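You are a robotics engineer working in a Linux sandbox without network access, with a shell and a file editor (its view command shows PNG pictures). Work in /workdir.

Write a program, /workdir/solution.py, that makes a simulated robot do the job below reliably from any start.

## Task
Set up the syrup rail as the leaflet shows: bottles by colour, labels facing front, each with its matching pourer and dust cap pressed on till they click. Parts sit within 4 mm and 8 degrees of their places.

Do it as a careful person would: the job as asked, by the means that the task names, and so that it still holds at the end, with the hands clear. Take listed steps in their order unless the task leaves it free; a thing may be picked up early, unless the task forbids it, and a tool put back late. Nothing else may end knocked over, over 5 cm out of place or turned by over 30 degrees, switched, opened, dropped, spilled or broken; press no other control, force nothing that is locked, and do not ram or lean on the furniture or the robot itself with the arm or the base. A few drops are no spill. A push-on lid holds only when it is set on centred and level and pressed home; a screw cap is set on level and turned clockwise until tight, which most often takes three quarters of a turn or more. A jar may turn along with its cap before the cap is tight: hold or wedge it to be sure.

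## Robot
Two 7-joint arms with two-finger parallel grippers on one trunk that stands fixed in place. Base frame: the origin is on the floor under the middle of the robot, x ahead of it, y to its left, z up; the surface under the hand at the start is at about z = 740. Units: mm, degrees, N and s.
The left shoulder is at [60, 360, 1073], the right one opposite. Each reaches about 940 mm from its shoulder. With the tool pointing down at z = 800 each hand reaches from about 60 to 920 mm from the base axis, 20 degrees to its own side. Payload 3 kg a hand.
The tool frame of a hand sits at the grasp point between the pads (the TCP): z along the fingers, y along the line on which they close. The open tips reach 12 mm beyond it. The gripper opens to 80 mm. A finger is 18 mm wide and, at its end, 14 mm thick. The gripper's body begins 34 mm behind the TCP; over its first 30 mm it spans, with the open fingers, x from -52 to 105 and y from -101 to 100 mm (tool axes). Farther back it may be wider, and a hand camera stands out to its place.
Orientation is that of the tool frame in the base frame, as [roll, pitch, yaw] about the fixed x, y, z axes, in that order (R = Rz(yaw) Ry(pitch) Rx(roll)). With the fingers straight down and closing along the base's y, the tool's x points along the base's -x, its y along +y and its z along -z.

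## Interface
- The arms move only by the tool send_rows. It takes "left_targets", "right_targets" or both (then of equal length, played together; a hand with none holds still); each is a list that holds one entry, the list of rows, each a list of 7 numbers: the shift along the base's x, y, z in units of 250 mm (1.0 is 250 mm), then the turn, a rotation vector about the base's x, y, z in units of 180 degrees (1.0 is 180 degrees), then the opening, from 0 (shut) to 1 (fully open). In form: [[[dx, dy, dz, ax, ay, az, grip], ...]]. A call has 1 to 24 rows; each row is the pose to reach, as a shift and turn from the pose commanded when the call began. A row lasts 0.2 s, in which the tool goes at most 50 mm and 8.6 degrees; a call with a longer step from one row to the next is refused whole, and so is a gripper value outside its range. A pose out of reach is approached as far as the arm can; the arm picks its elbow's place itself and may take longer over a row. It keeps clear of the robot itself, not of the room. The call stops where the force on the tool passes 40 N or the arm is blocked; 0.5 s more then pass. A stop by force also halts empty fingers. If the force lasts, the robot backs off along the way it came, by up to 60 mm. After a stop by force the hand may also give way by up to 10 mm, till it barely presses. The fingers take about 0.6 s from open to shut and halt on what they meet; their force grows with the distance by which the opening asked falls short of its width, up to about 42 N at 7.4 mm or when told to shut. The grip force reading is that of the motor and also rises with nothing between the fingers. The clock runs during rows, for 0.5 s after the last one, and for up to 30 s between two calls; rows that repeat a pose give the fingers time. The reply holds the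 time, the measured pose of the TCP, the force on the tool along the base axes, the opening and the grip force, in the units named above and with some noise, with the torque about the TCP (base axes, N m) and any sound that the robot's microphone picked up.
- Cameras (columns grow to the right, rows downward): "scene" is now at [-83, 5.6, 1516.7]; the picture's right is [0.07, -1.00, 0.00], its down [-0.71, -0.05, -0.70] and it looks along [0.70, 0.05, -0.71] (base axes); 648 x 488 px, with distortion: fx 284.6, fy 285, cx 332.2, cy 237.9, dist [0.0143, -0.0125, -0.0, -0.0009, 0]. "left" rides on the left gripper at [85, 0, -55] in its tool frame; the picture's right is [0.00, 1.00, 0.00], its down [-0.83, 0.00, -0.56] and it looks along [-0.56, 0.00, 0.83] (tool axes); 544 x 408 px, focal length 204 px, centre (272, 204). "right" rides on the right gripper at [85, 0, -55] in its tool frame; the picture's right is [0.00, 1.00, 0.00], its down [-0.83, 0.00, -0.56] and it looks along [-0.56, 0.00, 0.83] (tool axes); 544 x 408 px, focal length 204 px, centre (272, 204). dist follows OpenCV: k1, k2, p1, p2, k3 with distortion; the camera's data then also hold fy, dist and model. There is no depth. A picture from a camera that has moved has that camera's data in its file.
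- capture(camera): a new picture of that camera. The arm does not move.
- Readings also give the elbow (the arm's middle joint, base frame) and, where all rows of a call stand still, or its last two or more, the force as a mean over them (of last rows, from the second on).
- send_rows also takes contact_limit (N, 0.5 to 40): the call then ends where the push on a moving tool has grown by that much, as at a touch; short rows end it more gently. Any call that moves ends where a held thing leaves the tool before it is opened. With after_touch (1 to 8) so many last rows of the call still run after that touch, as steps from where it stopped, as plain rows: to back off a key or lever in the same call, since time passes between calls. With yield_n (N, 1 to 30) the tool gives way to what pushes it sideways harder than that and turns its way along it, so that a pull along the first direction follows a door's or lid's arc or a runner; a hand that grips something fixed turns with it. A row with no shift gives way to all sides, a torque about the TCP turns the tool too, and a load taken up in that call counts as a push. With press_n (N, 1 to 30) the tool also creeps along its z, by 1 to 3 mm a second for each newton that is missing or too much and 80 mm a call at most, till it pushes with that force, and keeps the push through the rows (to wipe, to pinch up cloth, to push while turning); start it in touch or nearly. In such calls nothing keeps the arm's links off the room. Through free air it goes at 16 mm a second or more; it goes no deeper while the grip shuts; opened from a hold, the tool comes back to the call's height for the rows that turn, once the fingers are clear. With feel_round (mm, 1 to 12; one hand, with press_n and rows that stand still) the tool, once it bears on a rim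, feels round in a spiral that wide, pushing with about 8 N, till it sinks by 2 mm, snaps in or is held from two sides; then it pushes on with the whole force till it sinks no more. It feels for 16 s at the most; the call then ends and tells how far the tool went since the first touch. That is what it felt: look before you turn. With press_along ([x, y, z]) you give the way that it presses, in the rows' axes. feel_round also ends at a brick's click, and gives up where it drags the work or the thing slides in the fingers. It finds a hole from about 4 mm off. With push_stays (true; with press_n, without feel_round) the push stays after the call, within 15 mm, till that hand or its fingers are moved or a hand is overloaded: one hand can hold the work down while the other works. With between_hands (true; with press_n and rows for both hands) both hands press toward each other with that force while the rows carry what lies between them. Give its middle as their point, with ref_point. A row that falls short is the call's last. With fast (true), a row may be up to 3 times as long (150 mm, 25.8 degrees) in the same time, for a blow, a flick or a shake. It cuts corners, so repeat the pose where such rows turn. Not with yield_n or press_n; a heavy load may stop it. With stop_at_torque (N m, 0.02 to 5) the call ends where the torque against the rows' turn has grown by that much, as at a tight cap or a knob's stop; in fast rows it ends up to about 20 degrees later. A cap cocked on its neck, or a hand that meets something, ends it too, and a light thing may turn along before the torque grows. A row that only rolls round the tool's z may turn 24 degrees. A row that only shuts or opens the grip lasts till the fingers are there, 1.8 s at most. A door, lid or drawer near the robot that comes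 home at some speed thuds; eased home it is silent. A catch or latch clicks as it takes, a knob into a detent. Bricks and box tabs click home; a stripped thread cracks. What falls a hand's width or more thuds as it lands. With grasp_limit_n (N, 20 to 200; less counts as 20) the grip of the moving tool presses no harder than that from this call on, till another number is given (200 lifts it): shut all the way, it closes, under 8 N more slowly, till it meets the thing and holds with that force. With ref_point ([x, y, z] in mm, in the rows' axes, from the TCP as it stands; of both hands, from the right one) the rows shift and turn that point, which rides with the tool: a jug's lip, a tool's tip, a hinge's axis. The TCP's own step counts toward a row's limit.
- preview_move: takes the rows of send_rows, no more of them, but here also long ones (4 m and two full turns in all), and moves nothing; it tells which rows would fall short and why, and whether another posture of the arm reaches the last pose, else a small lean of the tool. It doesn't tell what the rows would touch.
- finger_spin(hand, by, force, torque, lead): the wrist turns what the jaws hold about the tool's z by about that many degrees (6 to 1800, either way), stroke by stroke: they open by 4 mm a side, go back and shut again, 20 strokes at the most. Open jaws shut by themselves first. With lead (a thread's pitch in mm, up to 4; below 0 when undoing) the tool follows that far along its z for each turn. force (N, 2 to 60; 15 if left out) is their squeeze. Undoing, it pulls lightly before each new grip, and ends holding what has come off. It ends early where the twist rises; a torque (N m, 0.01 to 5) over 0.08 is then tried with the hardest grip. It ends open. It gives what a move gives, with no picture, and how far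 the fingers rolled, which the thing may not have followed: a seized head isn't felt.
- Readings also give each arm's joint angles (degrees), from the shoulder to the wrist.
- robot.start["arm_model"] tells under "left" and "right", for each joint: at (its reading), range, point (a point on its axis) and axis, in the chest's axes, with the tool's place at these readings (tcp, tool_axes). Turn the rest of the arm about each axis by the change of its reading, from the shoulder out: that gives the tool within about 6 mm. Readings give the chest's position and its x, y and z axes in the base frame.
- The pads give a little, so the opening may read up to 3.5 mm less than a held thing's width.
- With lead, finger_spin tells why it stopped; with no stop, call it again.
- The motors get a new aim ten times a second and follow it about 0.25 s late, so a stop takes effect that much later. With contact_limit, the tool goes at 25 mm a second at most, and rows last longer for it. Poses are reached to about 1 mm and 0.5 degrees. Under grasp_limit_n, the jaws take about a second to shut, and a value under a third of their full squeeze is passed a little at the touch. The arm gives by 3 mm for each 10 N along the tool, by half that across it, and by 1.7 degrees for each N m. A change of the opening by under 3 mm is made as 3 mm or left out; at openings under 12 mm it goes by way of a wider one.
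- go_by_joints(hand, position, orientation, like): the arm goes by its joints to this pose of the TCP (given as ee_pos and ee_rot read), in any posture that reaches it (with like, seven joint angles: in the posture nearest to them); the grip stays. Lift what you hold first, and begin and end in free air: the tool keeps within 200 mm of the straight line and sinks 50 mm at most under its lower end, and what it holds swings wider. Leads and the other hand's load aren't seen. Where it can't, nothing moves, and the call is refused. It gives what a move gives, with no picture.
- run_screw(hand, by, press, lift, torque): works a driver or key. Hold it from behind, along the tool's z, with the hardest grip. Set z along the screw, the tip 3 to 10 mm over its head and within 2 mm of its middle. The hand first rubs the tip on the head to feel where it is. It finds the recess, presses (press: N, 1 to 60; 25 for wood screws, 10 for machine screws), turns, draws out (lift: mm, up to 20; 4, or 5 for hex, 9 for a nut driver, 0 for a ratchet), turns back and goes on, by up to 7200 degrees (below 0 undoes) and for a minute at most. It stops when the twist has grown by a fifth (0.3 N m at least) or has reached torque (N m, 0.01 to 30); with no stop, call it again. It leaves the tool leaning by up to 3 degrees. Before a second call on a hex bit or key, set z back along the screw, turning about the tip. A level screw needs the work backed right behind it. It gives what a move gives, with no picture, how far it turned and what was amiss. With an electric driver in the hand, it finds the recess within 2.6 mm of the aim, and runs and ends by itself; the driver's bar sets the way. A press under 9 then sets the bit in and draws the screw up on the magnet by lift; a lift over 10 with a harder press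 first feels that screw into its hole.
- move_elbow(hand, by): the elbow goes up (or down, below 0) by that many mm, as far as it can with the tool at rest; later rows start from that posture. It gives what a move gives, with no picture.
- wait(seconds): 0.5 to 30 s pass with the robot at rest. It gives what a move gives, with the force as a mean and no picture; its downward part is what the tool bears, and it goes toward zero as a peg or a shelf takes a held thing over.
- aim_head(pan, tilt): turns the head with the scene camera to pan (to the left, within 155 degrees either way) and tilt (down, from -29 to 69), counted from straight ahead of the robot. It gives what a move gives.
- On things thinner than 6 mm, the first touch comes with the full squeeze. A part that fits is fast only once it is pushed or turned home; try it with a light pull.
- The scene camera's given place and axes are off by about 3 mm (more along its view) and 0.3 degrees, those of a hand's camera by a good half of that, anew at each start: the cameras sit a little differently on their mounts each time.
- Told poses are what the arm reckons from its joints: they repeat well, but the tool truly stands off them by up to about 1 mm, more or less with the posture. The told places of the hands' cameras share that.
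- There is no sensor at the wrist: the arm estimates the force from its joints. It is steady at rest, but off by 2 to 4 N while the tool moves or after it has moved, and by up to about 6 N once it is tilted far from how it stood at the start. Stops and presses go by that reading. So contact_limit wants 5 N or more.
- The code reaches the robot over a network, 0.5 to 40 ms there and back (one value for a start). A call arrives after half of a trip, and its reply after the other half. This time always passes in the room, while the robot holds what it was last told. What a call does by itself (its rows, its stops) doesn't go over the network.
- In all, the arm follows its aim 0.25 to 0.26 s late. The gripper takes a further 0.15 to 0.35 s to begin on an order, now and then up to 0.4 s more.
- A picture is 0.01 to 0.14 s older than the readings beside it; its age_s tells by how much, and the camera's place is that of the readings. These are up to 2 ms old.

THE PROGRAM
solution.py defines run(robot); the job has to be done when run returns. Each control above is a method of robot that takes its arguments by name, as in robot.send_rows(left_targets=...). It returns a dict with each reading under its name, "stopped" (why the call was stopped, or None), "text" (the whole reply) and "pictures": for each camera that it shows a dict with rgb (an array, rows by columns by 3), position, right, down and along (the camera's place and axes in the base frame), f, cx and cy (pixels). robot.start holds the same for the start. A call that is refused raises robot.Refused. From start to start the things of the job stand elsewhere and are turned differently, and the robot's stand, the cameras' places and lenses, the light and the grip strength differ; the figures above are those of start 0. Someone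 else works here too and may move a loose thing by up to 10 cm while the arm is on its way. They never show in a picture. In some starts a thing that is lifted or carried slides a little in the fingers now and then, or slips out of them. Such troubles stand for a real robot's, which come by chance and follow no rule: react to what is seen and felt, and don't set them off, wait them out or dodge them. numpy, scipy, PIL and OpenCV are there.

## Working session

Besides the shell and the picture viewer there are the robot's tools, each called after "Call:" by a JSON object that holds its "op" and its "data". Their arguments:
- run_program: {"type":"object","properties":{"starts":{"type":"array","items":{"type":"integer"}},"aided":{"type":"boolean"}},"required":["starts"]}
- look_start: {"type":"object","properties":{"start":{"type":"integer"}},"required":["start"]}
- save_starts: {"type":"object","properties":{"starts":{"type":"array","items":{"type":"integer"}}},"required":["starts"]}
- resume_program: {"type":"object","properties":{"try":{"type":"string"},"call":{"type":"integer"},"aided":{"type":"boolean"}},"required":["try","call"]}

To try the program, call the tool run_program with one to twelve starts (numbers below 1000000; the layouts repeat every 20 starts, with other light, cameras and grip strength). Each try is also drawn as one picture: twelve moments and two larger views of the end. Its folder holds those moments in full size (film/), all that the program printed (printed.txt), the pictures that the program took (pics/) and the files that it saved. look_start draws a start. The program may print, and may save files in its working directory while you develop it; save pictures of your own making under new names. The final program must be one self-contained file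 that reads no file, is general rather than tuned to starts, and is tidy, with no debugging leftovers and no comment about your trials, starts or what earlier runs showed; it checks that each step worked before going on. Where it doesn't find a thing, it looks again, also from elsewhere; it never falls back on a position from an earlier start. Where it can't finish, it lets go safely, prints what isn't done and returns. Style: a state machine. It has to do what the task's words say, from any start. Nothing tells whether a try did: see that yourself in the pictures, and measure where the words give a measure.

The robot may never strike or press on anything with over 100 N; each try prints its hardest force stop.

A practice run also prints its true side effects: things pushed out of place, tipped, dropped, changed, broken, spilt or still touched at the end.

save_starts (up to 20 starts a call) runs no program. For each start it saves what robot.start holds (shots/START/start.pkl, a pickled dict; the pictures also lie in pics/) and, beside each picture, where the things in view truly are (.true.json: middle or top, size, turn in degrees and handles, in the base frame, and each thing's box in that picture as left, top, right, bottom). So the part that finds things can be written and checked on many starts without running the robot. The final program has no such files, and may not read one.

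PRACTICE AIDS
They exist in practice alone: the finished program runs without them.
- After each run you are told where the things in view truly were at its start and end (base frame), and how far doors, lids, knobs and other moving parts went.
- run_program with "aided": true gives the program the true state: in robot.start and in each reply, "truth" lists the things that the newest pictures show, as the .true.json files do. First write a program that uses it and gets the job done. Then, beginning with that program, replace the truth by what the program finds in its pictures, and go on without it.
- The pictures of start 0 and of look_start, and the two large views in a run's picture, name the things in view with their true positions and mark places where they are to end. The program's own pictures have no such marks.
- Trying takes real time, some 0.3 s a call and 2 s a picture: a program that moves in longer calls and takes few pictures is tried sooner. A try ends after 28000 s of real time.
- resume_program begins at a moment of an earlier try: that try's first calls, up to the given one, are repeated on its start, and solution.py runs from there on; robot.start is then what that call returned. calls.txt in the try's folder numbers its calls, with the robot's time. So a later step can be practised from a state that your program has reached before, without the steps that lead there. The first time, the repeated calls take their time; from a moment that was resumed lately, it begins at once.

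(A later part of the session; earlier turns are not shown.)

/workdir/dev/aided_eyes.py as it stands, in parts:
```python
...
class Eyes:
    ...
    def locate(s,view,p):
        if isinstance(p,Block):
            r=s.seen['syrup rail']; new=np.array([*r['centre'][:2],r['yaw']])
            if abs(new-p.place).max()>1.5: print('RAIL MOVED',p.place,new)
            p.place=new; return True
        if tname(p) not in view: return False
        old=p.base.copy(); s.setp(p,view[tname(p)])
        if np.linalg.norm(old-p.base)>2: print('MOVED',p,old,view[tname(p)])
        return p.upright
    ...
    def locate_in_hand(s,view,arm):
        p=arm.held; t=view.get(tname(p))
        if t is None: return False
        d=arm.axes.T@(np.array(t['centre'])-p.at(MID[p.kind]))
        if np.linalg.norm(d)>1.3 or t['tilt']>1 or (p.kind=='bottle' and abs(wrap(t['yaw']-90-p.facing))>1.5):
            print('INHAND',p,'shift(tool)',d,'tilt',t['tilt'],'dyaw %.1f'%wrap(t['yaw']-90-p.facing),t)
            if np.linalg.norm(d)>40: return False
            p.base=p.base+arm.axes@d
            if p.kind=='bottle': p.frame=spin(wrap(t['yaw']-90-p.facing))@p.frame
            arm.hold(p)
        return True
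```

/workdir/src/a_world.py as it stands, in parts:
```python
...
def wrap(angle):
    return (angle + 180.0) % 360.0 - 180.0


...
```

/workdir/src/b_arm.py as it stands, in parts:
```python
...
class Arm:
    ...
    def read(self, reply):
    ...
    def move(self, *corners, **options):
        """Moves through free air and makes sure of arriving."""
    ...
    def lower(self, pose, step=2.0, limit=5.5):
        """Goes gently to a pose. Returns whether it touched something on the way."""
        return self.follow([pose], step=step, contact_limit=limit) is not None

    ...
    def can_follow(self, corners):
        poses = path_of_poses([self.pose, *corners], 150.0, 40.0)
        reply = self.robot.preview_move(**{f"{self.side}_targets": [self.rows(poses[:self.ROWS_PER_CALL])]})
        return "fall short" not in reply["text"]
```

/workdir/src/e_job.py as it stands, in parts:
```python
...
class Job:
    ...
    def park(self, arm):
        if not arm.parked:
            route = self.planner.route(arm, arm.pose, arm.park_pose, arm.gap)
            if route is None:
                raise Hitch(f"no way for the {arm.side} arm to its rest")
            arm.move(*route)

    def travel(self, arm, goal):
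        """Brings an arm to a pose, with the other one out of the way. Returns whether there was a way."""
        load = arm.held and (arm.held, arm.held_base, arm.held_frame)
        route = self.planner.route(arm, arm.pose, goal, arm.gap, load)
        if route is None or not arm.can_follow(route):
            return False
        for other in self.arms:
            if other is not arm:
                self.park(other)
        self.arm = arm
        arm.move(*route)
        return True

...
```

```bash
cd /workdir; cat > dev/hooks.py <<'E'

# ---------------- development hooks (not part of the final program) ----------------
import pickle, time, traceback, builtins
np.set_printoptions(precision=1, suppress=True, linewidth=200)
DBG=[]
def dbg(*a): DBG.append(' '.join(map(str,a)))
def print(*a): dbg('!!',*a); builtins.print(*a)
class Spy:
    def __init__(s,robot):
        s._r=robot; s.start=robot.start; s.Refused=robot.Refused; s.log=[]; s.job=None; s.state=''; s.n=0; s.t=0
    def __getattr__(s,name):
        f=getattr(s._r,name)
        def g(**kw):
            s.n+=1
            r=f(**kw); s.t=r.get('time_s',s.t)
            if name=='capture':
                j=s.job; arm={a.side:a for a in j.arms}.get(kw['camera'])
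                s.log.append(dict(n=s.n,cam=kw['camera'],state=s.state,part=str(j.part),truth=r.get('truth'),
                    arm=arm and dict(place=arm.place,axes=arm.axes,gap=arm.gap,shift=arm.camera_shift,held=arm.held and (str(arm.held),arm.held_base,arm.held_frame)),
                    parts={str(p):(p.base,p.frame,p.done) for p in j.world.parts.values()},
                    blocks={k:getattr(j.world,k) and getattr(j.world,k).place.copy() for k in ('rail','tray','leaflet')},pockets=dict(j.world.pockets)))
                dbg('    #%d picture'%s.n,kw['camera'])
            elif name=='preview_move':
                if 'short' in r['text']: dbg('    #%d'%s.n,r['text'])
            else:
                extra=[('touch' if 'as much as was asked' in l else l[:200]) for l in r['text'].split('\n') if l and not any(l.startswith(k) for k in ('left_','right_','chest','head','time_s','left joints','right joints','stops so far','truth'))]
                side=kw.get('hand') or ('left' if 'left_targets' in kw else 'right')
                dbg('    #%d'%s.n,name[:4],side[0],np.array(r[side+'_ee_pos']),'q',np.round(r[side+'_joint angles']).astype(int),'F',np.array(r[side+'_ft_force']),'gap',r[side+'_finger_gap'],*extra)
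            return r
        return g
def run(robot):
    spy=Spy(robot); job=Job(spy); spy.job=job
    for st in State:
        n=st.name.lower()
        if hasattr(job,n):
            def mk(f,n):
                def g():
                    spy.state=n
                    if n=='approach':
                        t=job.transfer; dbg('#%d t=%.0f'%(spy.n,spy.t),job.part,t.arm.side,'pick',t.pick,'az %.0f'%wrap(t.azimuth),'cost %.0f'%t.cost,'' if t.final else 'RELAY %s'%t.goal.base)
                    else: dbg('  [%s]'%n)
                    return f()
                return g
            setattr(job,n,mk(getattr(job,n),n))
    t0=time.process_time()
    try: job.run()
    finally:
        pickle.dump(spy.log,open('log.pkl','wb')); print('cpu %.0f s, %d pictures'%(time.process_time()-t0,len(spy.log)))
        open('debug.txt','w').write('\n'.join(DBG)+'\n')
E
sed -i "s/print('MOVED'/(print if np.linalg.norm(old-p.base)>5 else dbg)('MOVED'/; s/print('INHAND',p,'shift(tool)',d,'tilt',t\['tilt'\],'dyaw %.1f'%wrap(t\['yaw'\]-90-p.facing),t)/(print if np.linalg.norm(d)>2.5 or t['tilt']>1 else dbg)('INHAND',p,'shift(tool)',d,'tilt',t['tilt'],'dyaw %.1f'%wrap(t['yaw']-90-p.facing))/" dev/aided_eyes.py
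python3 - <<'E'
s=open('src/e_job.py').read()
old=s[s.index("        if route is None or not arm.can_follow(route):"):s.index("        self.arm = arm\n        arm.move(*route)")]
new='''        if route is None:
            return False
        for other in self.arms:
            if other is not arm:
                self.park(other)
        if not arm.can_follow(route):
            return False
'''
s=s.replace(old,new); open('src/e_job.py','w').write(s)
E
cat > dev/build.sh <<'E'
#!/bin/bash
cd /workdir
case $1 in
 aided) cat src/a_world.py src/b_arm.py src/c_plan.py dev/aided_eyes.py src/e_job.py dev/hooks.py > solution.py;;
 dev) cat src/a_world.py src/b_arm.py src/c_plan.py src/d_eyes.py src/e_job.py dev/hooks.py > solution.py;;
 final) cat src/a_world.py src/b_arm.py src/c_plan.py src/d_eyes.py src/e_job.py > solution.py;;
esac
python3 -B -c "import solution" && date
E
chmod +x dev/build.sh; dev/build.sh aided
```

```text
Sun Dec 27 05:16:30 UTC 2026
```

Call:
{"op": "run_program", "data": {"starts": [3,7,8,9,10,11,12,13], "aided": true}}

```text
start 3: the program ran to its end; ended at 412 s after 361 calls; force stops 0; side effects: none; picture: runs/012_start3/film.png
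truly, at the start (base frame, mm): syrup rail middle [726.0, 141.0, 762.0], turned 94.0 degrees; small grenadine bottle middle [569.0, 266.0, 824.0], turned -36.0 degrees; small mint bottle middle [617.0, 388.0, 824.0], turned -141.0 degrees; small banana bottle middle [732.0, 388.0, 824.0], turned -56.0 degrees; small curacao bottle middle [444.0, 279.0, 824.0], turned -129.0 degrees; small violet bottle middle [526.0, 492.0, 824.0], turned -64.0 degrees; red pourer middle [697.0, -135.0, 780.0], turned -83.0 degrees; red dust cap middle [601.0, -209.0, 777.0], turned -83.0 degrees; green pourer middle [542.0, -154.0, 780.0], turned -83.0 degrees; green dust cap middle [756.0, -190.0, 777.0], turned -83.0 degrees; yellow pourer middle [748.0, -129.0, 780.0], turned -83.0 degrees; yellow dust cap middle [549.0, -215.0, 777.0], turned -83.0 degrees; blue pourer middle [594.0, -148.0, 780.0], turned -83.0 degrees; blue dust cap middle [653.0, -203.0, 777.0], turned -83.0 degrees; purple pourer middle [645.0, -141.0, 780.0], turned -83.0 degrees; purple dust cap middle [704.0, -197.0, 777.0], turned -83.0 degrees
truly, at the end (base frame, mm): syrup rail middle [726.0, 141.0, 762.0], turned 94.0 degrees; small grenadine bottle middle [737.0, 2.0, 830.0], turned 94.0 degrees; small mint bottle middle [731.0, 72.0, 830.0], turned 94.0 degrees; small banana bottle middle [726.0, 140.0, 830.0], turned 93.0 degrees; small curacao bottle middle [721.0, 212.0, 830.0], turned 94.0 degrees; small violet bottle middle [717.0, 279.0, 830.0], turned 94.0 degrees; red pourer middle [737.0, 2.0, 930.0], turned -64.0 degrees; red dust cap middle [601.0, -209.0, 777.0], turned -83.0 degrees; green pourer middle [542.0, -154.0, 780.0], turned -83.0 degrees; green dust cap middle [756.0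, -190.0, 777.0], turned -83.0 degrees; yellow pourer middle [748.0, -129.0, 780.0], turned -83.0 degrees; yellow dust cap middle [549.0, -215.0, 777.0], turned -83.0 degrees; blue pourer middle [594.0, -148.0, 780.0], turned -83.0 degrees; blue dust cap middle [653.0, -203.0, 777.0], turned -83.0 degrees; purple pourer middle [645.0, -141.0, 780.0], turned -83.0 degrees; purple dust cap middle [704.0, -197.0, 777.0], turned -83.0 degrees
carry, red bottle: no way to its place
carry, red bottle: no way to its place
plan, green pourer: no way for the right arm to its rest
plan, green pourer: no way for the right arm to its rest
plan, green pourer: no way for the right arm to its rest
recover, green pourer: the right arm fell short
recover, green pourer: the right arm fell short
recover, green pourer: the right arm fell short
recover, green pourer: the right arm fell short
recover, green pourer: the right arm fell short
recover, green pourer: the right arm fell short
recover, green pourer: the right arm fell short
recover, green pourer: the right arm fell short
recover, green pourer: the right arm fell short
recover, green pourer: the right arm fell short
recover, green pourer: the right arm fell short
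recover, green pourer: the right arm fell short
recover, green pourer: the right arm fell short
recover, green pourer: the right arm fell short
recover, green pourer: the right arm fell short
recover, green pourer: the right arm fell short
recover, green pourer: the right arm fell short
recover, green pourer: the right arm fell short
recover, green pourer: the right arm fell short
recover, green pourer: the right arm fell short
recover, green pourer: the right arm fell short
recover, green pourer: the right arm fell short
recover, green pourer: the right arm fell short
recover, green pourer: the right arm fell short
recover, green pourer: the right arm fell short
recover, green pourer: the right arm fell short
recover, green pourer: the right arm fell short
recover, green pourer: the right arm fell short
recover, green pourer: the right arm fell short
recover, green pourer: the right arm fell short
recover, green pourer: the right arm fell short
recover, green pourer: the right arm fell short
recover, green pourer: the right arm fell short
recover, green pourer: the right arm fell short
recover, green pourer: the right arm fell short
Not done: green pourer, yellow pourer, blue pourer, purple pourer, red cap, green cap, yellow cap, blue cap, purple cap
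cpu 9 s, 50 pictures

start 7: the program ran to its end; ended at 498 s after 351 calls; force stops 0; side effects: none; picture: runs/012_start7/film.png
truly, at the start (base frame, mm): syrup rail middle [676.0, 33.0, 762.0], turned -91.0 degrees; small grenadine bottle middle [696.0, 291.0, 824.0], turned -63.0 degrees; small mint bottle middle [763.0, 381.0, 824.0], turned -142.0 degrees; small banana bottle middle [892.0, 165.0, 824.0], turned -52.0 degrees; small curacao bottle middle [536.0, 257.0, 824.0], turned -109.0 degrees; small violet bottle middle [525.0, 361.0, 824.0], turned -43.0 degrees; red pourer middle [768.0, -242.0, 780.0], turned -87.0 degrees; red dust cap middle [668.0, -310.0, 777.0], turned -87.0 degrees; green pourer middle [612.0, -251.0, 780.0], turned -87.0 degrees; green dust cap middle [824.0, -301.0, 777.0], turned -87.0 degrees; yellow pourer middle [820.0, -239.0, 780.0], turned -87.0 degrees; yellow dust cap middle [616.0, -313.0, 777.0], turned -87.0 degrees; blue pourer middle [664.0, -248.0, 780.0], turned -87.0 degrees; blue dust cap middle [720.0, -307.0, 777.0], turned -87.0 degrees; purple pourer middle [716.0, -245.0, 780.0], turned -87.0 degrees; purple dust cap middle [772.0, -304.0, 777.0], turned -87.0 degrees
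truly, at the end (base frame, mm): syrup rail middle [676.0, 33.0, 762.0], turned -91.0 degrees; small grenadine bottle middle [679.0, 173.0, 830.0], turned -89.0 degrees; small mint bottle middle [678.0, 104.0, 830.0], turned -91.0 degrees; small banana bottle middle [678.0, 34.0, 830.0], turned -91.0 degrees; small curacao bottle middle [675.0, -36.0, 830.0], turned -91.0 degrees; small violet bottle middle [675.0, -106.0, 830.0], turned -91.0 degrees; red pourer middle [679.0, 173.0, 930.0], turned 94.0 degrees; red dust cap middle [679.0, 173.0, 960.0], turned 126.0 degrees; green pourer middle [678.0, 104.0, 930.0], turned -57.0 degrees; green dust cap middle [678.0, 104.0, 960.0], turned -43.0 degrees; yellow pourer middle [678.0, 34.0, 930.0], turned -133.0 degrees; yellow dust cap middle [678.0, 34.0, 960.0], turned -56.0 degrees; blue pourer middle [675.0, -36.0, 930.0], turned -73.0 degrees; blue dust cap middle [675.0, -36.0, 960.0], turned -58.0 degrees; purple pourer middle [675.0, -106.0, 930.0], turned -28.0 degrees; purple dust cap middle [675.0, -106.0, 960.0], turned -58.0 degrees
verify, purple bottle: no way for the left arm to its rest
no way for the right arm to its rest
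The syrup rail is set up.
cpu 16 s, 91 pictures

start 8: the program ran to its end; ended at 288 s after 289 calls; force stops 0; side effects: none; picture: runs/012_start8/film.png
truly, at the start (base frame, mm): syrup rail middle [757.0, 42.0, 762.0], turned -83.0 degrees; small grenadine bottle middle [570.0, 181.0, 824.0], turned -62.0 degrees; small mint bottle middle [756.0, 404.0, 824.0], turned -130.0 degrees; small banana bottle middle [848.0, 306.0, 824.0], turned -55.0 degrees; small curacao bottle middle [612.0, 285.0, 824.0], turned 109.0 degrees; small violet bottle middle [669.0, 432.0, 824.0], turned -79.0 degrees; red pourer middle [700.0, -233.0, 780.0], turned -104.0 degrees; red dust cap middle [584.0, -268.0, 777.0], turned -104.0 degrees; green pourer middle [549.0, -195.0, 780.0], turned -104.0 degrees; green dust cap middle [735.0, -306.0, 777.0], turned -104.0 degrees; yellow pourer middle [750.0, -246.0, 780.0], turned -104.0 degrees; yellow dust cap middle [534.0, -255.0, 777.0], turned -104.0 degrees; blue pourer middle [599.0, -208.0, 780.0], turned -104.0 degrees; blue dust cap middle [634.0, -281.0, 777.0], turned -104.0 degrees; purple pourer middle [650.0, -221.0, 780.0], turned -104.0 degrees; purple dust cap middle [685.0, -293.0, 777.0], turned -104.0 degrees
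truly, at the end (base frame, mm): syrup rail middle [757.0, 42.0, 762.0], turned -83.0 degrees; small grenadine bottle middle [570.0, 181.0, 824.0], turned -62.0 degrees; small mint bottle middle [756.0, 404.0, 824.0], turned -130.0 degrees; small banana bottle middle [757.0, 41.0, 830.0], turned -83.0 degrees; small curacao bottle middle [765.0, -28.0, 830.0], turned -83.0 degrees; small violet bottle middle [774.0, -97.0, 830.0], turned -83.0 degrees; red pourer middle [700.0, -233.0, 780.0], turned -104.0 degrees; red dust cap middle [584.0, -268.0, 777.0], turned -104.0 degrees; green pourer middle [549.0, -195.0, 780.0], turned -104.0 degrees; green dust cap middle [735.0, -306.0, 777.0], turned -104.0 degrees; yellow pourer middle [750.0, -246.0, 780.0], turned -104.0 degrees; yellow dust cap middle [534.0, -255.0, 777.0], turned -104.0 degrees; blue pourer middle [599.0, -208.0, 780.0], turned -104.0 degrees; blue dust cap middle [634.0, -281.0, 777.0], turned -104.0 degrees; purple pourer middle [650.0, -221.0, 780.0], turned -104.0 degrees; purple dust cap middle [685.0, -293.0, 777.0], turned -104.0 degrees
verify, purple bottle: row 1 steps farther than a row can; nothing moved
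recover, purple bottle: the left arm fell short
recover, purple bottle: the left arm fell short
recover, purple bottle: the left arm fell short
recover, purple bottle: the left arm fell short
recover, purple bottle: the left arm fell short
recover, purple bottle: the left arm fell short
recover, purple bottle: the left arm fell short
recover, purple bottle: the left arm fell short
recover, purple bottle: the left arm fell short
recover, purple bottle: the left arm fell short
recover, purple bottle: the left arm fell short
recover, purple bottle: the left arm fell short
recover, purple bottle: the left arm fell short
recover, purple bottle: the left arm fell short
recover, purple bottle: the left arm fell short
recover, purple bottle: the left arm fell short
recover, purple bottle: the left arm fell short
recover, purple bottle: the left arm fell short
recover, purple bottle: the left arm fell short
recover, purple bottle: the left arm fell short
recover, purple bottle: the left arm fell short
recover, purple bottle: the left arm fell short
recover, purple bottle: the left arm fell short
recover, purple bottle: the left arm fell short
recover, purple bottle: the left arm fell short
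recover, purple bottle: the left arm fell short
recover, purple bottle: the left arm fell short
recover, purple bottle: the left arm fell short
recover, purple bottle: the left arm fell short
recover, purple bottle: the left arm fell short
recover, purple bottle: the left arm fell short
recover, purple bottle: the left arm fell short
recover, purple bottle: the left arm fell short
recover, purple bottle: the left arm fell short
recover, purple bottle: the left arm fell short
recover, purple bottle: the left arm fell short
recover, purple bottle: the left arm fell short
recover, purple bottle: the left arm fell short
recover, purple bottle: the left arm fell short
Not done: red bottle, green bottle, red pourer, green pourer, yellow pourer, blue pourer, purple pourer, red cap, green cap, yellow cap, blue cap, purple cap
cpu 4 s, 26 pictures

start 9: the program ran to its end; ended at 499 s after 370 calls; force stops 0; side effects: none; picture: runs/012_start9/film.png
truly, at the start (base frame, mm): syrup rail middle [614.0, 185.0, 762.0], turned -9.0 degrees; small grenadine bottle middle [652.0, 349.0, 824.0], turned -76.0 degrees; small mint bottle middle [779.0, 503.0, 824.0], turned -127.0 degrees; small banana bottle middle [760.0, 323.0, 824.0], turned -73.0 degrees; small curacao bottle middle [490.0, 364.0, 824.0], turned -106.0 degrees; small violet bottle middle [574.0, 455.0, 824.0], turned -57.0 degrees; red pourer middle [612.0, 5.0, 780.0], turned -63.0 degrees; red dust cap middle [548.0, -98.0, 777.0], turned -63.0 degrees; green pourer middle [473.0, -67.0, 780.0], turned -63.0 degrees; green dust cap middle [686.0, -26.0, 777.0], turned -63.0 degrees; yellow pourer middle [658.0, 29.0, 780.0], turned -63.0 degrees; yellow dust cap middle [502.0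, -122.0, 777.0], turned -63.0 degrees; blue pourer middle [519.0, -43.0, 780.0], turned -63.0 degrees; blue dust cap middle [594.0, -74.0, 777.0], turned -63.0 degrees; purple pourer middle [566.0, -19.0, 780.0], turned -63.0 degrees; purple dust cap middle [640.0, -50.0, 777.0], turned -63.0 degrees
truly, at the end (base frame, mm): syrup rail middle [614.0, 185.0, 762.0], turned -9.0 degrees; small grenadine bottle middle [477.0, 207.0, 830.0], turned -10.0 degrees; small mint bottle middle [545.0, 197.0, 830.0], turned -8.0 degrees; small banana bottle middle [616.0, 185.0, 830.0], turned -9.0 degrees; small curacao bottle middle [685.0, 174.0, 830.0], turned -9.0 degrees; small violet bottle middle [752.0, 163.0, 830.0], turned -9.0 degrees; red pourer middle [477.0, 207.0, 930.0], turned -57.0 degrees; red dust cap middle [477.0, 207.0, 960.0], turned -46.0 degrees; green pourer middle [545.0, 197.0, 930.0], turned -41.0 degrees; green dust cap middle [545.0, 197.0, 960.0], turned -48.0 degrees; yellow pourer middle [616.0, 185.0, 930.0], turned -71.0 degrees; yellow dust cap middle [616.0, 185.0, 960.0], turned -81.0 degrees; blue pourer middle [685.0, 174.0, 930.0], turned -72.0 degrees; blue dust cap middle [685.0, 174.0, 960.0], turned -72.0 degrees; purple pourer middle [752.0, 163.0, 930.0], turned -57.0 degrees; purple dust cap middle [752.0, 163.0, 960.0], turned -58.0 degrees
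grasp, red bottle: the left arm was stopped: stopped in row 6 (left hand): the held thing left the tool; the commanded pose is now the measured one
The syrup rail is set up.
cpu 18 s, 97 pictures

start 10: the program ran to its end; ended at 440 s after 395 calls; force stops 0; side effects: none; picture: runs/012_start10/film.png
truly, at the start (base frame, mm): syrup rail middle [708.0, 101.0, 762.0], turned -89.0 degrees; small grenadine bottle middle [694.0, 332.0, 824.0], turned -67.0 degrees; small mint bottle middle [765.0, 475.0, 824.0], turned -101.0 degrees; small banana bottle middle [839.0, 332.0, 824.0], turned -160.0 degrees; small curacao bottle middle [601.0, 341.0, 824.0], turned -83.0 degrees; small violet bottle middle [623.0, 449.0, 824.0], turned -80.0 degrees; red pourer middle [699.0, -203.0, 780.0], turned -112.0 degrees; red dust cap middle [579.0, -222.0, 777.0], turned -112.0 degrees; green pourer middle [554.0, -145.0, 780.0], turned -112.0 degrees; green dust cap middle [724.0, -280.0, 777.0], turned -112.0 degrees; yellow pourer middle [747.0, -222.0, 780.0], turned -112.0 degrees; yellow dust cap middle [531.0, -202.0, 777.0], turned -112.0 degrees; blue pourer middle [602.0, -164.0, 780.0], turned -112.0 degrees; blue dust cap middle [627.0, -241.0, 777.0], turned -112.0 degrees; purple pourer middle [650.0, -183.0, 780.0], turned -112.0 degrees; purple dust cap middle [676.0, -260.0, 777.0], turned -112.0 degrees
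truly, at the end (base frame, mm): syrup rail middle [708.0, 101.0, 762.0], turned -89.0 degrees; small grenadine bottle middle [705.0, 240.0, 830.0], turned -89.0 degrees; small mint bottle middle [707.0, 172.0, 830.0], turned -89.0 degrees; small banana bottle middle [709.0, 102.0, 830.0], turned -89.0 degrees; small curacao bottle middle [710.0, 31.0, 830.0], turned -89.0 degrees; small violet bottle middle [712.0, -39.0, 830.0], turned -89.0 degrees; red pourer middle [699.0, -203.0, 780.0], turned -112.0 degrees; red dust cap middle [579.0, -222.0, 777.0], turned -112.0 degrees; green pourer middle [554.0, -145.0, 780.0], turned -112.0 degrees; green dust cap middle [724.0, -280.0, 777.0], turned -112.0 degrees; yellow pourer middle [709.0, 102.0, 930.0], turned 54.0 degrees; yellow dust cap middle [531.0, -202.0, 777.0], turned -112.0 degrees; blue pourer middle [710.0, 31.0, 930.0], turned -96.0 degrees; blue dust cap middle [627.0, -241.0, 777.0], turned -112.0 degrees; purple pourer middle [712.0, -39.0, 930.0], turned -81.0 degrees; purple dust cap middle [676.0, -260.0, 777.0], turned -112.0 degrees
verify, purple bottle: no way for the left arm to its rest
plan, green pourer: no way for the right arm to its rest
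plan, green pourer: no way for the right arm to its rest
plan, green pourer: no way for the right arm to its rest
plan, green pourer: no way for the right arm to its rest
recover, green pourer: the right arm fell short
recover, green pourer: the right arm fell short
recover, green pourer: the right arm fell short
recover, green pourer: the right arm fell short
recover, green pourer: the right arm fell short
recover, green pourer: the right arm fell short
recover, green pourer: the right arm fell short
recover, green pourer: the right arm fell short
recover, green pourer: the right arm fell short
recover, green pourer: the right arm fell short
recover, green pourer: the right arm fell short
recover, green pourer: the right arm fell short
recover, green pourer: the right arm fell short
recover, green pourer: the right arm fell short
recover, green pourer: the right arm fell short
recover, green pourer: the right arm fell short
recover, green pourer: the right arm fell short
recover, green pourer: the right arm fell short
recover, green pourer: the right arm fell short
recover, green pourer: the right arm fell short
recover, green pourer: the right arm fell short
recover, green pourer: the right arm fell short
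recover, green pourer: the right arm fell short
recover, green pourer: the right arm fell short
recover, green pourer: the right arm fell short
recover, green pourer: the right arm fell short
recover, green pourer: the right arm fell short
recover, green pourer: the right arm fell short
recover, green pourer: the right arm fell short
recover, green pourer: the right arm fell short
recover, green pourer: the right arm fell short
recover, green pourer: the right arm fell short
recover, green pourer: the right arm fell short
recover, green pourer: the right arm fell short
recover, green pourer: the right arm fell short
Not done: red pourer, green pourer, red cap, green cap, yellow cap, blue cap, purple cap
cpu 13 s, 59 pictures

start 11: the program ran to its end; ended at 505 s after 372 calls; force stops 0; side effects: none; picture: runs/012_start11/film.png
truly, at the start (base frame, mm): syrup rail middle [621.0, 109.0, 762.0], turned -93.0 degrees; small grenadine bottle middle [640.0, 350.0, 824.0], turned -65.0 degrees; small mint bottle middle [682.0, 476.0, 824.0], turned -144.0 degrees; small banana bottle middle [818.0, 253.0, 824.0], turned -61.0 degrees; small curacao bottle middle [434.0, 294.0, 824.0], turned -110.0 degrees; small violet bottle middle [546.0, 396.0, 824.0], turned -42.0 degrees; red pourer middle [549.0, -149.0, 780.0], turned -65.0 degrees; red dust cap middle [481.0, -249.0, 777.0], turned -65.0 degrees; green pourer middle [408.0, -214.0, 780.0], turned -65.0 degrees; green dust cap middle [622.0, -184.0, 777.0], turned -65.0 degrees; yellow pourer middle [597.0, -127.0, 780.0], turned -65.0 degrees; yellow dust cap middle [433.0, -270.0, 777.0], turned -65.0 degrees; blue pourer middle [455.0, -192.0, 780.0], turned -65.0 degrees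; blue dust cap middle [528.0, -227.0, 777.0], turned -65.0 degrees; purple pourer middle [502.0, -171.0, 780.0], turned -65.0 degrees; purple dust cap middle [575.0, -205.0, 777.0], turned -65.0 degrees
truly, at the end (base frame, mm): syrup rail middle [621.0, 109.0, 762.0], turned -93.0 degrees; small grenadine bottle middle [630.0, 247.0, 830.0], turned -93.0 degrees; small mint bottle middle [624.0, 179.0, 830.0], turned -93.0 degrees; small banana bottle middle [621.0, 108.0, 830.0], turned -94.0 degrees; small curacao bottle middle [618.0, 39.0, 830.0], turned -92.0 degrees; small violet bottle middle [614.0, -31.0, 830.0], turned -93.0 degrees; red pourer middle [630.0, 247.0, 930.0], turned -39.0 degrees; red dust cap middle [630.0, 247.0, 960.0], turned -33.0 degrees; green pourer middle [624.0, 179.0, 930.0], turned -54.0 degrees; green dust cap middle [624.0, 179.0, 960.0], turned 66.0 degrees; yellow pourer middle [621.0, 108.0, 930.0], turned -69.0 degrees; yellow dust cap middle [621.0, 108.0, 960.0], turned -73.0 degrees; blue pourer middle [618.0, 39.0, 930.0], turned -98.0 degrees; blue dust cap middle [618.0, 39.0, 960.0], turned -87.0 degrees; purple pourer middle [614.0, -31.0, 930.0], turned -83.0 degrees; purple dust cap middle [614.0, -31.0, 960.0], turned -87.0 degrees
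grasp, blue bottle: the left arm was stopped: stopped in row 6 (left hand): the held thing left the tool; the commanded pose is now the measured one
INHAND blue bottle shift(tool) [ 0.6 -2.7 21. ] tilt 1 dyaw 2.0
The syrup rail is set up.
cpu 18 s, 97 pictures

start 12: the program ran to its end; ended at 456 s after 401 calls; force stops 0; side effects: none; picture: runs/012_start12/film.png
truly, at the start (base frame, mm): syrup rail middle [716.0, 108.0, 762.0], turned -101.0 degrees; small grenadine bottle middle [548.0, 250.0, 824.0], turned -84.0 degrees; small mint bottle middle [796.0, 446.0, 824.0], turned -126.0 degrees; small banana bottle middle [856.0, 303.0, 824.0], turned -42.0 degrees; small curacao bottle middle [455.0, 314.0, 824.0], turned -35.0 degrees; small violet bottle middle [584.0, 471.0, 824.0], turned -38.0 degrees; red pourer middle [660.0, -152.0, 780.0], turned -87.0 degrees; red dust cap middle [560.0, -220.0, 777.0], turned -87.0 degrees; green pourer middle [505.0, -161.0, 780.0], turned -87.0 degrees; green dust cap middle [716.0, -211.0, 777.0], turned -87.0 degrees; yellow pourer middle [712.0, -149.0, 780.0], turned -87.0 degrees; yellow dust cap middle [508.0, -223.0, 777.0], turned -87.0 degrees; blue pourer middle [557.0, -158.0, 780.0], turned -87.0 degrees; blue dust cap middle [612.0, -217.0, 777.0], turned -87.0 degrees; purple pourer middle [609.0, -155.0, 780.0], turned -87.0 degrees; purple dust cap middle [664.0, -214.0, 777.0], turned -87.0 degrees
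truly, at the end (base frame, mm): syrup rail middle [716.0, 108.0, 762.0], turned -101.0 degrees; small grenadine bottle middle [743.0, 246.0, 830.0], turned -101.0 degrees; small mint bottle middle [730.0, 176.0, 830.0], turned -101.0 degrees; small banana bottle middle [717.0, 107.0, 830.0], turned -101.0 degrees; small curacao bottle middle [704.0, 39.0, 830.0], turned -102.0 degrees; small violet bottle middle [690.0, -30.0, 830.0], turned -101.0 degrees; red pourer middle [660.0, -152.0, 780.0], turned -87.0 degrees; red dust cap middle [560.0, -220.0, 777.0], turned -87.0 degrees; green pourer middle [505.0, -161.0, 780.0], turned -87.0 degrees; green dust cap middle [716.0, -211.0, 777.0], turned -87.0 degrees; yellow pourer middle [717.0, 107.0, 930.0], turned 112.0 degrees; yellow dust cap middle [508.0, -223.0, 777.0], turned -87.0 degrees; blue pourer middle [704.0, 39.0, 930.0], turned -83.0 degrees; blue dust cap middle [612.0, -217.0, 777.0], turned -87.0 degrees; purple pourer middle [690.0, -30.0, 930.0], turned -113.0 degrees; purple dust cap middle [664.0, -214.0, 777.0], turned -87.0 degrees
plan, green pourer: no way for the right arm to its rest
plan, green pourer: no way for the right arm to its rest
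plan, green pourer: no way for the right arm to its rest
plan, green pourer: no way for the right arm to its rest
recover, green pourer: the right arm fell short
recover, green pourer: the right arm fell short
recover, green pourer: the right arm fell short
recover, green pourer: the right arm fell short
recover, green pourer: the right arm fell short
recover, green pourer: the right arm fell short
recover, green pourer: the right arm fell short
recover, green pourer: the right arm fell short
recover, green pourer: the right arm fell short
recover, green pourer: the right arm fell short
recover, green pourer: the right arm fell short
recover, green pourer: the right arm fell short
recover, green pourer: the right arm fell short
recover, green pourer: the right arm fell short
recover, green pourer: the right arm fell short
recover, green pourer: the right arm fell short
recover, green pourer: the right arm fell short
recover, green pourer: the right arm fell short
recover, green pourer: the right arm fell short
recover, green pourer: the right arm fell short
recover, green pourer: the right arm fell short
recover, green pourer: the right arm fell short
recover, green pourer: the right arm fell short
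recover, green pourer: the right arm fell short
recover, green pourer: the right arm fell short
recover, green pourer: the right arm fell short
recover, green pourer: the right arm fell short
recover, green pourer: the right arm fell short
recover, green pourer: the right arm fell short
recover, green pourer: the right arm fell short
recover, green pourer: the right arm fell short
recover, green pourer: the right arm fell short
recover, green pourer: the right arm fell short
recover, green pourer: the right arm fell short
recover, green pourer: the right arm fell short
recover, green pourer: the right arm fell short
Not done: red pourer, green pourer, red cap, green cap, yellow cap, blue cap, purple cap
cpu 13 s, 59 pictures

start 13: the program ran to its end; ended at 530 s after 473 calls; force stops 0; side effects: none; picture: runs/012_start13/film.png
truly, at the start (base frame, mm): syrup rail middle [612.0, 82.0, 762.0], turned 171.0 degrees; small grenadine bottle middle [642.0, 204.0, 824.0], turned -86.0 degrees; small mint bottle middle [756.0, 345.0, 824.0], turned -114.0 degrees; small banana bottle middle [849.0, 178.0, 824.0], turned -93.0 degrees; small curacao bottle middle [531.0, 196.0, 824.0], turned -113.0 degrees; small violet bottle middle [631.0, 330.0, 824.0], turned -78.0 degrees; red pourer middle [566.0, -168.0, 780.0], turned -88.0 degrees; red dust cap middle [464.0, -233.0, 777.0], turned -88.0 degrees; green pourer middle [410.0, -173.0, 780.0], turned -88.0 degrees; green dust cap middle [620.0, -228.0, 777.0], turned -88.0 degrees; yellow pourer middle [618.0, -166.0, 780.0], turned -88.0 degrees; yellow dust cap middle [412.0, -235.0, 777.0], turned -88.0 degrees; blue pourer middle [462.0, -171.0, 780.0], turned -88.0 degrees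; blue dust cap middle [516.0, -232.0, 777.0], turned -88.0 degrees; purple pourer middle [514.0, -170.0, 780.0], turned -88.0 degrees; purple dust cap middle [568.0, -230.0, 777.0], turned -88.0 degrees
truly, at the end (base frame, mm): syrup rail middle [612.0, 82.0, 762.0], turned 171.0 degrees; small grenadine bottle middle [752.0, 62.0, 830.0], turned 171.0 degrees; small mint bottle middle [682.0, 71.0, 830.0], turned 170.0 degrees; small banana bottle middle [612.0, 82.0, 830.0], turned 171.0 degrees; small curacao bottle middle [544.0, 93.0, 830.0], turned 170.0 degrees; small violet bottle middle [475.0, 105.0, 830.0], turned 171.0 degrees; red pourer middle [752.0, 62.0, 930.0], turned -82.0 degrees; red dust cap middle [752.0, 62.0, 960.0], turned -47.0 degrees; green pourer middle [682.0, 71.0, 930.0], turned -82.0 degrees; green dust cap middle [620.0, -228.0, 777.0], turned -88.0 degrees; yellow pourer middle [612.0, 82.0, 930.0], turned -83.0 degrees; yellow dust cap middle [412.0, -235.0, 777.0], turned -88.0 degrees; blue pourer middle [544.0, 93.0, 930.0], turned -82.0 degrees; blue dust cap middle [516.0, -232.0, 777.0], turned -88.0 degrees; purple pourer middle [475.0, 105.0, 930.0], turned -82.0 degrees; purple dust cap middle [568.0, -230.0, 777.0], turned -88.0 degrees
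carry, yellow bottle: no way to its place
INHAND red cap shift(tool) [8.2 0.2 0.8] tilt 1 dyaw -158.8
plan, green cap: no way for the left arm to its rest
plan, green cap: no way for the left arm to its rest
plan, green cap: no way for the left arm to its rest
recover, green cap: the left arm fell short
recover, green cap: the left arm fell short
recover, green cap: the left arm fell short
recover, green cap: the left arm fell short
recover, green cap: the left arm fell short
recover, green cap: the left arm fell short
recover, green cap: the left arm fell short
recover, green cap: the left arm fell short
recover, green cap: the left arm fell short
recover, green cap: the left arm fell short
recover, green cap: the left arm fell short
recover, green cap: the left arm fell short
recover, green cap: the left arm fell short
recover, green cap: the left arm fell short
recover, green cap: the left arm fell short
recover, green cap: the left arm fell short
recover, green cap: the left arm fell short
recover, green cap: the left arm fell short
recover, green cap: the left arm fell short
recover, green cap: the left arm fell short
recover, green cap: the left arm fell short
recover, green cap: the left arm fell short
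recover, green cap: the left arm fell short
recover, green cap: the left arm fell short
recover, green cap: the left arm fell short
recover, green cap: the left arm fell short
recover, green cap: the left arm fell short
recover, green cap: the left arm fell short
recover, green cap: the left arm fell short
recover, green cap: the left arm fell short
recover, green cap: the left arm fell short
recover, green cap: the left arm fell short
recover, green cap: the left arm fell short
recover, green cap: the left arm fell short
recover, green cap: the left arm fell short
recover, green cap: the left arm fell short
Not done: green cap, yellow cap, blue cap, purple cap
cpu 15 s, 78 pictures
```

```bash
cd /workdir; echo 9; grep -n -B8 -A22 'held thing left the tool; the commanded' runs/012_start9/debug.txt | cut -c1-230 | head -48; echo 11; grep -B5 -A42 'held thing left the tool; the commanded' runs/012_start11/debug.txt | cut -c1-230 | head -60; echo 13;  grep -B12 -A14 'INHAND red cap' runs/012_start13/debug.txt | cut -c1-200 | head -40
```

```text
9
147-#126 t=172 red bottle left pick [652. 349. 897. -31.   0.] az 36 cost 2 
148-    #127 send l [652.4 348.7 951.9] q [ -9  16  10 116  -4  48 -28] F [-1.6 -0.2  1.2] gap 54.3
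149-    #128 picture left
150-  [grasp]
151-    #129 send l [652.4 348.7 951.9] q [ -9  16  10 116  -4  48 -28] F [-1.7 -0.1  1.2] gap 54.3
152-    #130 send l [652.2 349.4 897.5] q [ -8  21  10 118  -5  41 -27] F [-0.6 -0.5  1.3] gap 54.3
153-    #131 picture left
154-    #132 send l [652.2 349.5 897.6] q [ -8  21  10 118  -5  41 -27] F [-0.5 -0.3  1.3] gap 26.6
155:    #133 send l [651.7 349.2 952.5] q [ -9  16  10 117  -4  48 -28] F [-1.1 -0.1  1.4] gap 0.0 stopped in row 6 (left hand): the held thing left the tool; the commanded pose is now the measured one
156:!! grasp, red bottle: the left arm was stopped: stopped in row 6 (left hand): the held thing left the tool; the commanded pose is now the measured one
157-  [recover]
158-    #134 send l [651.7 349.1 952.2] q [ -9  16  10 117  -4  48 -28] F [-1.   0.   1.2] gap 54.3
159-    #135 send l [651.6 348.6 992.8] q [ -9  12  10 115  -3  53 -28] F [-1.3 -0.3 -0.6] gap 54.3
160-    #136 send l [651.9 349.9 997.1] q [ -9  12  10 114  -3  54 -28] F [ 0.  -1.1 -0.8] gap 54.3
161-    #137 picture left
162-  [choose]
163-  [search]
164-    #138 send l [ 399.8  560.3 1160. ] q [-23 -30  -6 135  -3  75 -28] F [-0.4 -0.6  0. ] gap 54.3
165-    #139 picture scene
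166-    #141 send l [ 479.8  229.7 1129.9] q [-10 -23  24 132  10  70   9] F [-1.   0.1  0.2] gap 54.3
167-    #142 picture left
168-    #143 send l [ 400.4  560.8 1159.6] q [-23 -30  -6 135  -3  75 -28] F [ 0.2 -1.  -2.3] gap 54.3
169-    #145 send r [ 479.3 -229.7 1129.4] q [ 40 -23 -20 132  -8  69  24] F [-0.2 -2.7 -0.5] gap 80.1
170-    #146 picture right
171-  [choose]
172-  [plan]
173-    #147 send r [ 399.7 -560.2 1160.2] q [ 23 -43 -41 134 -27  82  -6] F [ 1.2 -1.5 -1.1] gap 80.1
174-    #149 send l [653.4 350.3 951.8] q [ -7  16   9 116  -3  48 -17] F [-0.4  0.5 -0.1] gap 54.3
175-#149 t=205 red bottle left pick [653. 350. 897. -20.   0.] az 36 cost 10 
176-    #150 send l [653.3 350.3 952. ] q [ -7  16   9 116  -3  48 -17] F [-0.4  0.4 -0.1] gap 54.3
177-    #151 picture left
178-  [grasp]
11
  [grasp]
    #49 send l [434.5 293.7 951.8] q [ 10 -18   0 158   0  40 -55] F [-2.3 -1.9  1.5] gap 53.7
    #50 send l [434.1 294.7 897. ] q [ 10  -9   0 160   0  29 -55] F [-0.3 -1.7 -0.1] gap 53.7
    #51 picture left
    #52 send l [434.2 294.7 897. ] q [ 10  -9   0 160   0  29 -54] F [ 0.1 -1.6 -0.1] gap 26.7
    #53 send l [434.1 294.  951.7] q [ 10 -18   0 158   0  40 -55] F [-1.  -2.   0.1] gap 0.0 stopped in row 6 (left hand): the held thing left the tool; the commanded pose is now the measured one
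!! grasp, blue bottle: the left arm was stopped: stopped in row 6 (left hand): the held thing left the tool; the commanded pose is now the measured one
  [recover]
    #54 send l [434.  293.9 951.8] q [ 10 -18   0 158   0  40 -55] F [-1.  -2.2  0.1] gap 53.7
    #55 send l [433.7 294.  991.9] q [ 10 -23   0 155   0  48 -55] F [-0.7 -1.1  1. ] gap 53.7
    #56 send l [434.6 293.9 996.9] q [ 10 -24   0 155   0  49 -55] F [ 0.3 -0.7  1.1] gap 53.7
    #57 picture left
  [choose]
  [search]
    #58 send l [ 400.1  560.4 1160. ] q [-15 -31 -12 135  -6  75 -24] F [-1.4 -1.7 -0.3] gap 53.7
    #59 picture scene
    #61 send l [ 480.2  229.7 1130.2] q [ -1 -22  16 132   6  69  12] F [-0.9 -1.7 -1.2] gap 53.7
    #62 picture left
    #63 send l [ 399.8  560.4 1159.9] q [-16 -31 -12 135  -6  75 -25] F [ 0.6 -1.2  0. ] gap 53.7
    #65 send r [ 479.8 -229.3 1130.1] q [  6 -21  10 132   4  69  14] F [-0.2  2.2 -0.9] gap 79.9
    #66 picture right
  [choose]
  [plan]
    #67 send r [ 400.  -560.4 1160.2] q [ -8 -32 -18 135 -10  76 -22] F [-0.6 -0.3 -2. ] gap 79.9
    #69 send l [433.5 293.7 952.1] q [ 11 -18  -1 158   0  40 -54] F [-1.8 -1.7  0.1] gap 53.7
#69 t=90 blue bottle left pick [434. 294. 897. -64.   0.] az -48 cost 16 
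    #70 send l [433.6 293.8 952.3] q [ 11 -18  -1 158   0  40 -54] F [-1.7 -1.6  0.1] gap 53.7
    #71 picture left
  [grasp]
    #72 send l [434.4 293.8 951.8] q [ 11 -18  -1 158   0  40 -54] F [-1.7 -1.8  0.3] gap 53.7
    #73 send l [434.3 293.7 896.6] q [ 11  -9  -1 160   0  29 -54] F [-1.4 -1.8  0. ] gap 53.7
    #74 picture left
    #75 send l [434.3 293.7 896.7] q [ 11  -9  -1 160   0  29 -54] F [-1.  -1.4  0. ] gap 26.7
    #76 send l [433.7 294.2 951.7] q [ 11 -18  -1 158   0  40 -54] F [-1.3 -2.3 -5.1] gap 26.2
    #77 picture left
!! INHAND blue bottle shift(tool) [ 0.6 -2.7 21. ] tilt 1 dyaw 2.0
  [carry]
    #79 send l [620.5  40.3 978.9] q [ 21  22  10 103  -5  56 -17] F [ 0.1 -2.3 -5.4] gap 26.2
    #80 picture left
INHAND blue bottle shift(tool) [-0.4  1.3  0.2] tilt 1 dyaw 0.9
  [insert]
    #81 send l [619.2  40.1 967.2] q [ 21  23  10 104  -5  54 -18] F [-0.2 -1.5 -4.5] gap 26.2
    #82 send l [619.1  39.5 924.9] q [ 21  26  10 105  -6  49 -17] F [-0.6 -1.6 -3.5] gap 25.9 touch
  [release]
    #83 send l [619.1  39.6 924.9] q [ 21  26  10 105  -6  49 -17] F [-0.5 -1.6 -0.7] gap 54.0
    #84 send l [618.8  39.3 964.5] q [ 21  23  10 104  -5  54 -18] F [-0.3 -1.1 -1.2] gap 54.0
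    #85 send l [618.7  39.2 979.7] q [ 21  22  10 103  -5  56 -18] F [-0.3 -1.4 -0.9] gap 54.0
  [verify]
    #86 picture left
13
    #264 send l [ 464.  -232.6  826. ] q [ 42  49  17  84 -17  50  20] F [-0.6  0.5 -1.4] gap 34.0
    #265 picture left
  [grasp]
    #266 send l [ 464.  -232.6  826. ] q [ 42  49  17  84 -17  50  20] F [-0.6  0.4 -1.3] gap 34.0
    #267 send l [ 464.1 -233.3  781.8] q [ 43  54  16  82 -18  47  20] F [2.1 0.1 0. ] gap 34.0
    #268 picture left
    #269 send l [ 464.  -233.3  781.7] q [ 43  54  16  82 -18  47  20] F [2.1 0.4 0. ] gap 15.3
    #270 send l [ 464.3 -233.   826.3] q [ 42  49  17  84 -17  50  20] F [-0.3  0.2  0.8] gap 15.3
    #271 picture left
  [carry]
    #273 send l [ 751.6   62.4 1009.5] q [18 43  9 64 -7 74  2] F [0.7 0.4 0.2] gap 14.5
    #274 picture left
!! INHAND red cap shift(tool) [8.2 0.2 0.8] tilt 1 dyaw -158.8
    #276 send l [ 759.1   57.8 1010.9] q [18 45  9 60 -7 76  2] F [-1.3  1.1 -0.9] gap 14.5
    #277 picture left
  [insert]
    #278 send l [759.8  58.1 988.6] q [18 46  9 62 -7 73  2] F [-0.9 -0.8  1.4] gap 14.5
    #279 send l [759.5  58.1 966.2] q [18 47  9 64 -7 70  3] F [-0.8 -0.8  2.1] gap 14.5 touch
  [press]
    #280 send l [760.7  57.7 965. ] q [18 47  9 64 -7 70  3] F [-3.5  0.7 19.4] gap 14.5 heard: snap
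  [release]
    #281 send l [761.3  57.7 965.2] q [18 47  9 64 -7 70  2] F [-1.1 -1.  -0.3] gap 33.4
    #282 send l [759.3  57.5 991.8] q [18 46  9 62 -7 72  2] F [ 0.  -0.6 -0.5] gap 33.4
    #283 send l [ 761.1   57.8 1010.2] q [18 46  9 59 -7 76  2] F [-0.7 -0.8 -1.5] gap 33.4
  [verify]
    #284 picture left
  [choose]
```

```bash
cd /workdir; echo 3; head -62 runs/012_start3/debug.txt | cut -c1-170 | grep -v -e picture ; echo 8; grep -B14 -A6 'steps farther' runs/012_start8/debug.txt | cut -c1-200 | head -40
```

```text
3
  [survey]
    #1 send l [ 479.7  230.1 1130.3] q [ 15 -21   2 132   1  69  16] F [ 0.5 -0.5  0.5] gap 80.0
    #3 send l [ 399.7  559.9 1159.5] q [  0 -33 -25 135 -14  77 -18] F [ 0.3 -0.2  0.8] gap 80.0
    #4 send r [ 479.6 -230.1 1130.6] q [ 10 -21   7 132   3  69  15] F [-1.3 -0.4  0.5] gap 80.0
    #6 send r [ 399.6 -560.7 1159.7] q [ -6 -32 -20 135 -11  76 -20] F [-0.8  1.4  0. ] gap 80.0
    #9 send l [ 672.3  223.9 1159.9] q [  32    6  -18  101   -5   63 -147] F [ 1.6 -1.6  0. ] gap 80.0
    #10 send l [752.1 126.4 978.7] q [  28   30  -11   94   13   42 -200] F [ 0.9 -0.7  0.2] gap 80.0
    #13 send l [784.6 200.1 964.4] q [  29   44  -24   73   18   67 -131] F [ 1.1 -0.2  0.5] gap 80.0
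    #16 send l [ 590.1 -188.1  930.7] q [ 70  56 -41  64  36  71  46] F [ 1.7  0.  -0.3] gap 80.0
  [choose]
  [read_label]
    #19 send l [515.8 280.6 967.8] q [ 80 -16 -70 141 -21  46  10] F [ 1.8  0.1 -0.5] gap 80.0
  [plan]
    #22 send l [569.5 266.3 951.7] q [ 112  -24 -100  130  -32   50  -47] F [0.3 0.1 1.4] gap 80.0
#22 t=35 red bottle left pick [569. 266. 897. -81.   0.] az 49 cost 4 
    #23 send l [569.5 266.3 951.7] q [ 112  -25 -100  130  -32   50  -47] F [0.3 0.  1.4] gap 53.8
  [grasp]
    #25 send l [569.5 266.3 951.7] q [ 112  -25 -100  130  -32   50  -47] F [0.3 0.  1.4] gap 53.8
    #26 send l [569.2 266.2 897.6] q [ 122  -29 -112  131  -40   45  -42] F [ 0.4  0.7 -0.6] gap 53.8
    #28 send l [569.3 266.2 897.6] q [ 122  -29 -112  131  -40   45  -42] F [ 1.   0.7 -0.6] gap 26.5
    #29 send l [569.  265.9 952.5] q [ 112  -25 -100  130  -33   50  -47] F [ 1.5  1.5 -4.1] gap 26.5
  [carry]
    #31 left hand would fall short: row 5, 6 (row 5: joint 1 at its end (1 is at the shoulder); short by 36.0 mm and 14.0 degrees; another posture of the arm reaches the 
!! carry, red bottle: no way to its place
  [recover]
    #33 send l [569.  266.2 992.4] q [104 -23 -90 129 -29  55 -50] F [ 1.7  1.6 -5.4] gap 26.5
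    #34 send l [569.1 265.9 997. ] q [103 -23 -89 129 -29  55 -50] F [ 1.7  1.5 -4.5] gap 26.5
  [carry]
    #35 left hand would fall short: row 4, 5 (row 4: joint 1 at its end (1 is at the shoulder); short by 38.0 mm and 16.0 degrees; another posture of the arm reaches the 
!! carry, red bottle: no way to its place
  [recover]
    #37 send l [ 568.8  265.7 1037.4] q [ 96 -24 -81 126 -27  61 -50] F [ 0.5 -0.4 -3.3] gap 26.5
    #38 send l [ 569.4  266.2 1041.6] q [ 96 -24 -80 126 -27  62 -51] F [ 0.6 -0.2 -3.1] gap 26.5
  [carry]
    #40 send l [735.5   0.8 958.3] q [ 47  52 -33  62  27  73  66] F [ 1.1  0.1 -5.7] gap 26.5
INHAND red bottle shift(tool) [ 1.6 -0.5 -1.3] tilt 0 dyaw -0.6
  [insert]
    #42 send l [736.7   2.5 946.3] q [ 47  53 -33  63  27  71  66] F [-0.1  0.3 -5. ] gap 26.5
    #43 send l [736.9   2.3 902.9] q [ 47  56 -32  64  28  67  66] F [ 1.4  0.7 -0.7] gap 26.5 touch
  [release]
    #44 send l [736.9   2.3 902.8] q [ 47  56 -32  64  28  67  66] F [1.4 1.1 2. ] gap 53.4
    #45 send l [736.9   2.5 942.5] q [ 47  53 -32  63  26  71  67] F [2.2 0.1 0.7] gap 53.4
    #46 send l [736.8   2.4 957.7] q [ 47  52 -32  62  26  72  67] F [-0.6  1.1 -0.4] gap 53.4
  [verify]
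    #49 send l [750.   55.1 973.5] q [ 30  44 -10  67   7  69 -85] F [ 0.4  0.1 -0.5] gap 53.4
    #50 send l [749.8  54.7 973.8] q [ 30  44 -10  67   7  69 -84] F [ 0.4  0.7 -0.4] gap 53.4
  [choose]
8
  [carry]
    #82 send l [773.8 -96.9 991.9] q [ 24  51  11  61   2  45 -24] F [-1.3  0.1 -6.1] gap 26.6
    #83 send l [774.5 -97.3 957.8] q [ 24  53  11  62   2  41 -25] F [-0.6 -1.5 -5.8] gap 26.6
    #84 picture left
  [insert]
    #85 send l [773.8 -97.3 946.6] q [ 24  54  11  63   2  40 -25] F [-0.9  0.4 -5.5] gap 26.6
    #86 send l [774.1 -96.9 903.1] q [ 26  58  10  63   4  37 -26] F [-0.8 -0.2 -4.4] gap 26.6 touch
  [release]
    #87 send l [774.1 -96.9 903. ] q [ 26  58  10  63   4  37 -26] F [-0.9 -0.3 -2.7] gap 53.6
    #88 send l [773.9 -97.3 943.2] q [ 26  54  10  63   3  40 -26] F [-1.8 -1.5  1.1] gap 53.6
    #89 send l [774.6 -96.7 958.4] q [ 26  53  10  62   3  42 -26] F [-1.  -1.6  1.4] gap 53.6
  [verify]
    #90 picture left
    #91 send l [ 773.9  -95.9 1146. ] q [ 28  58   9  25   2  73 -22] F [ 0.  -2.9 -0.8] gap 53.6 left hand out of reach, approached as far as the arm can: row 6 (row 6: the arm is stretched; short by
!! verify, purple bottle: row 1 steps farther than a row can; nothing moved
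  [recover]
    #93 send l [ 774.   -95.3 1146.6] q [ 28  58   9  26   2  73 -22] F [-0.3 -2.4 -0.4] gap 53.6
    #94 send l [ 772.8  -95.3 1149.4] q [ 28  58   9  26   2  73 -22] F [-1.5 -1.7 -0.7] gap 53.6 left hand out of reach, approached as far as the arm can: row 1 (row 1: the arm is stretched; short by
    #95 send l [ 772.5  -94.8 1152.1] q [ 28  57   9  27   2  73 -22] F [-1.4 -1.8 -0.2] gap 53.6 left hand out of reach, approached as far as the arm can: row 1 (row 1: the arm is stretched; short by
    #96 send l [ 771.4  -94.  1155. ] q [ 28  57   9  27   2  73 -22] F [-0.6 -1.4 -0.2] gap 53.6 left hand out of reach, approached as far as the arm can: row 1 (row 1: the arm is stretched; short by
    #97 send l [ 770.6  -93.6 1157.7] q [ 28  55   9  28   2  73 -22] F [-0.2 -1.7  0.2] gap 53.6 left hand out of reach, approached as far as the arm can: row 1 (row 1: the arm is stretched; short by
```

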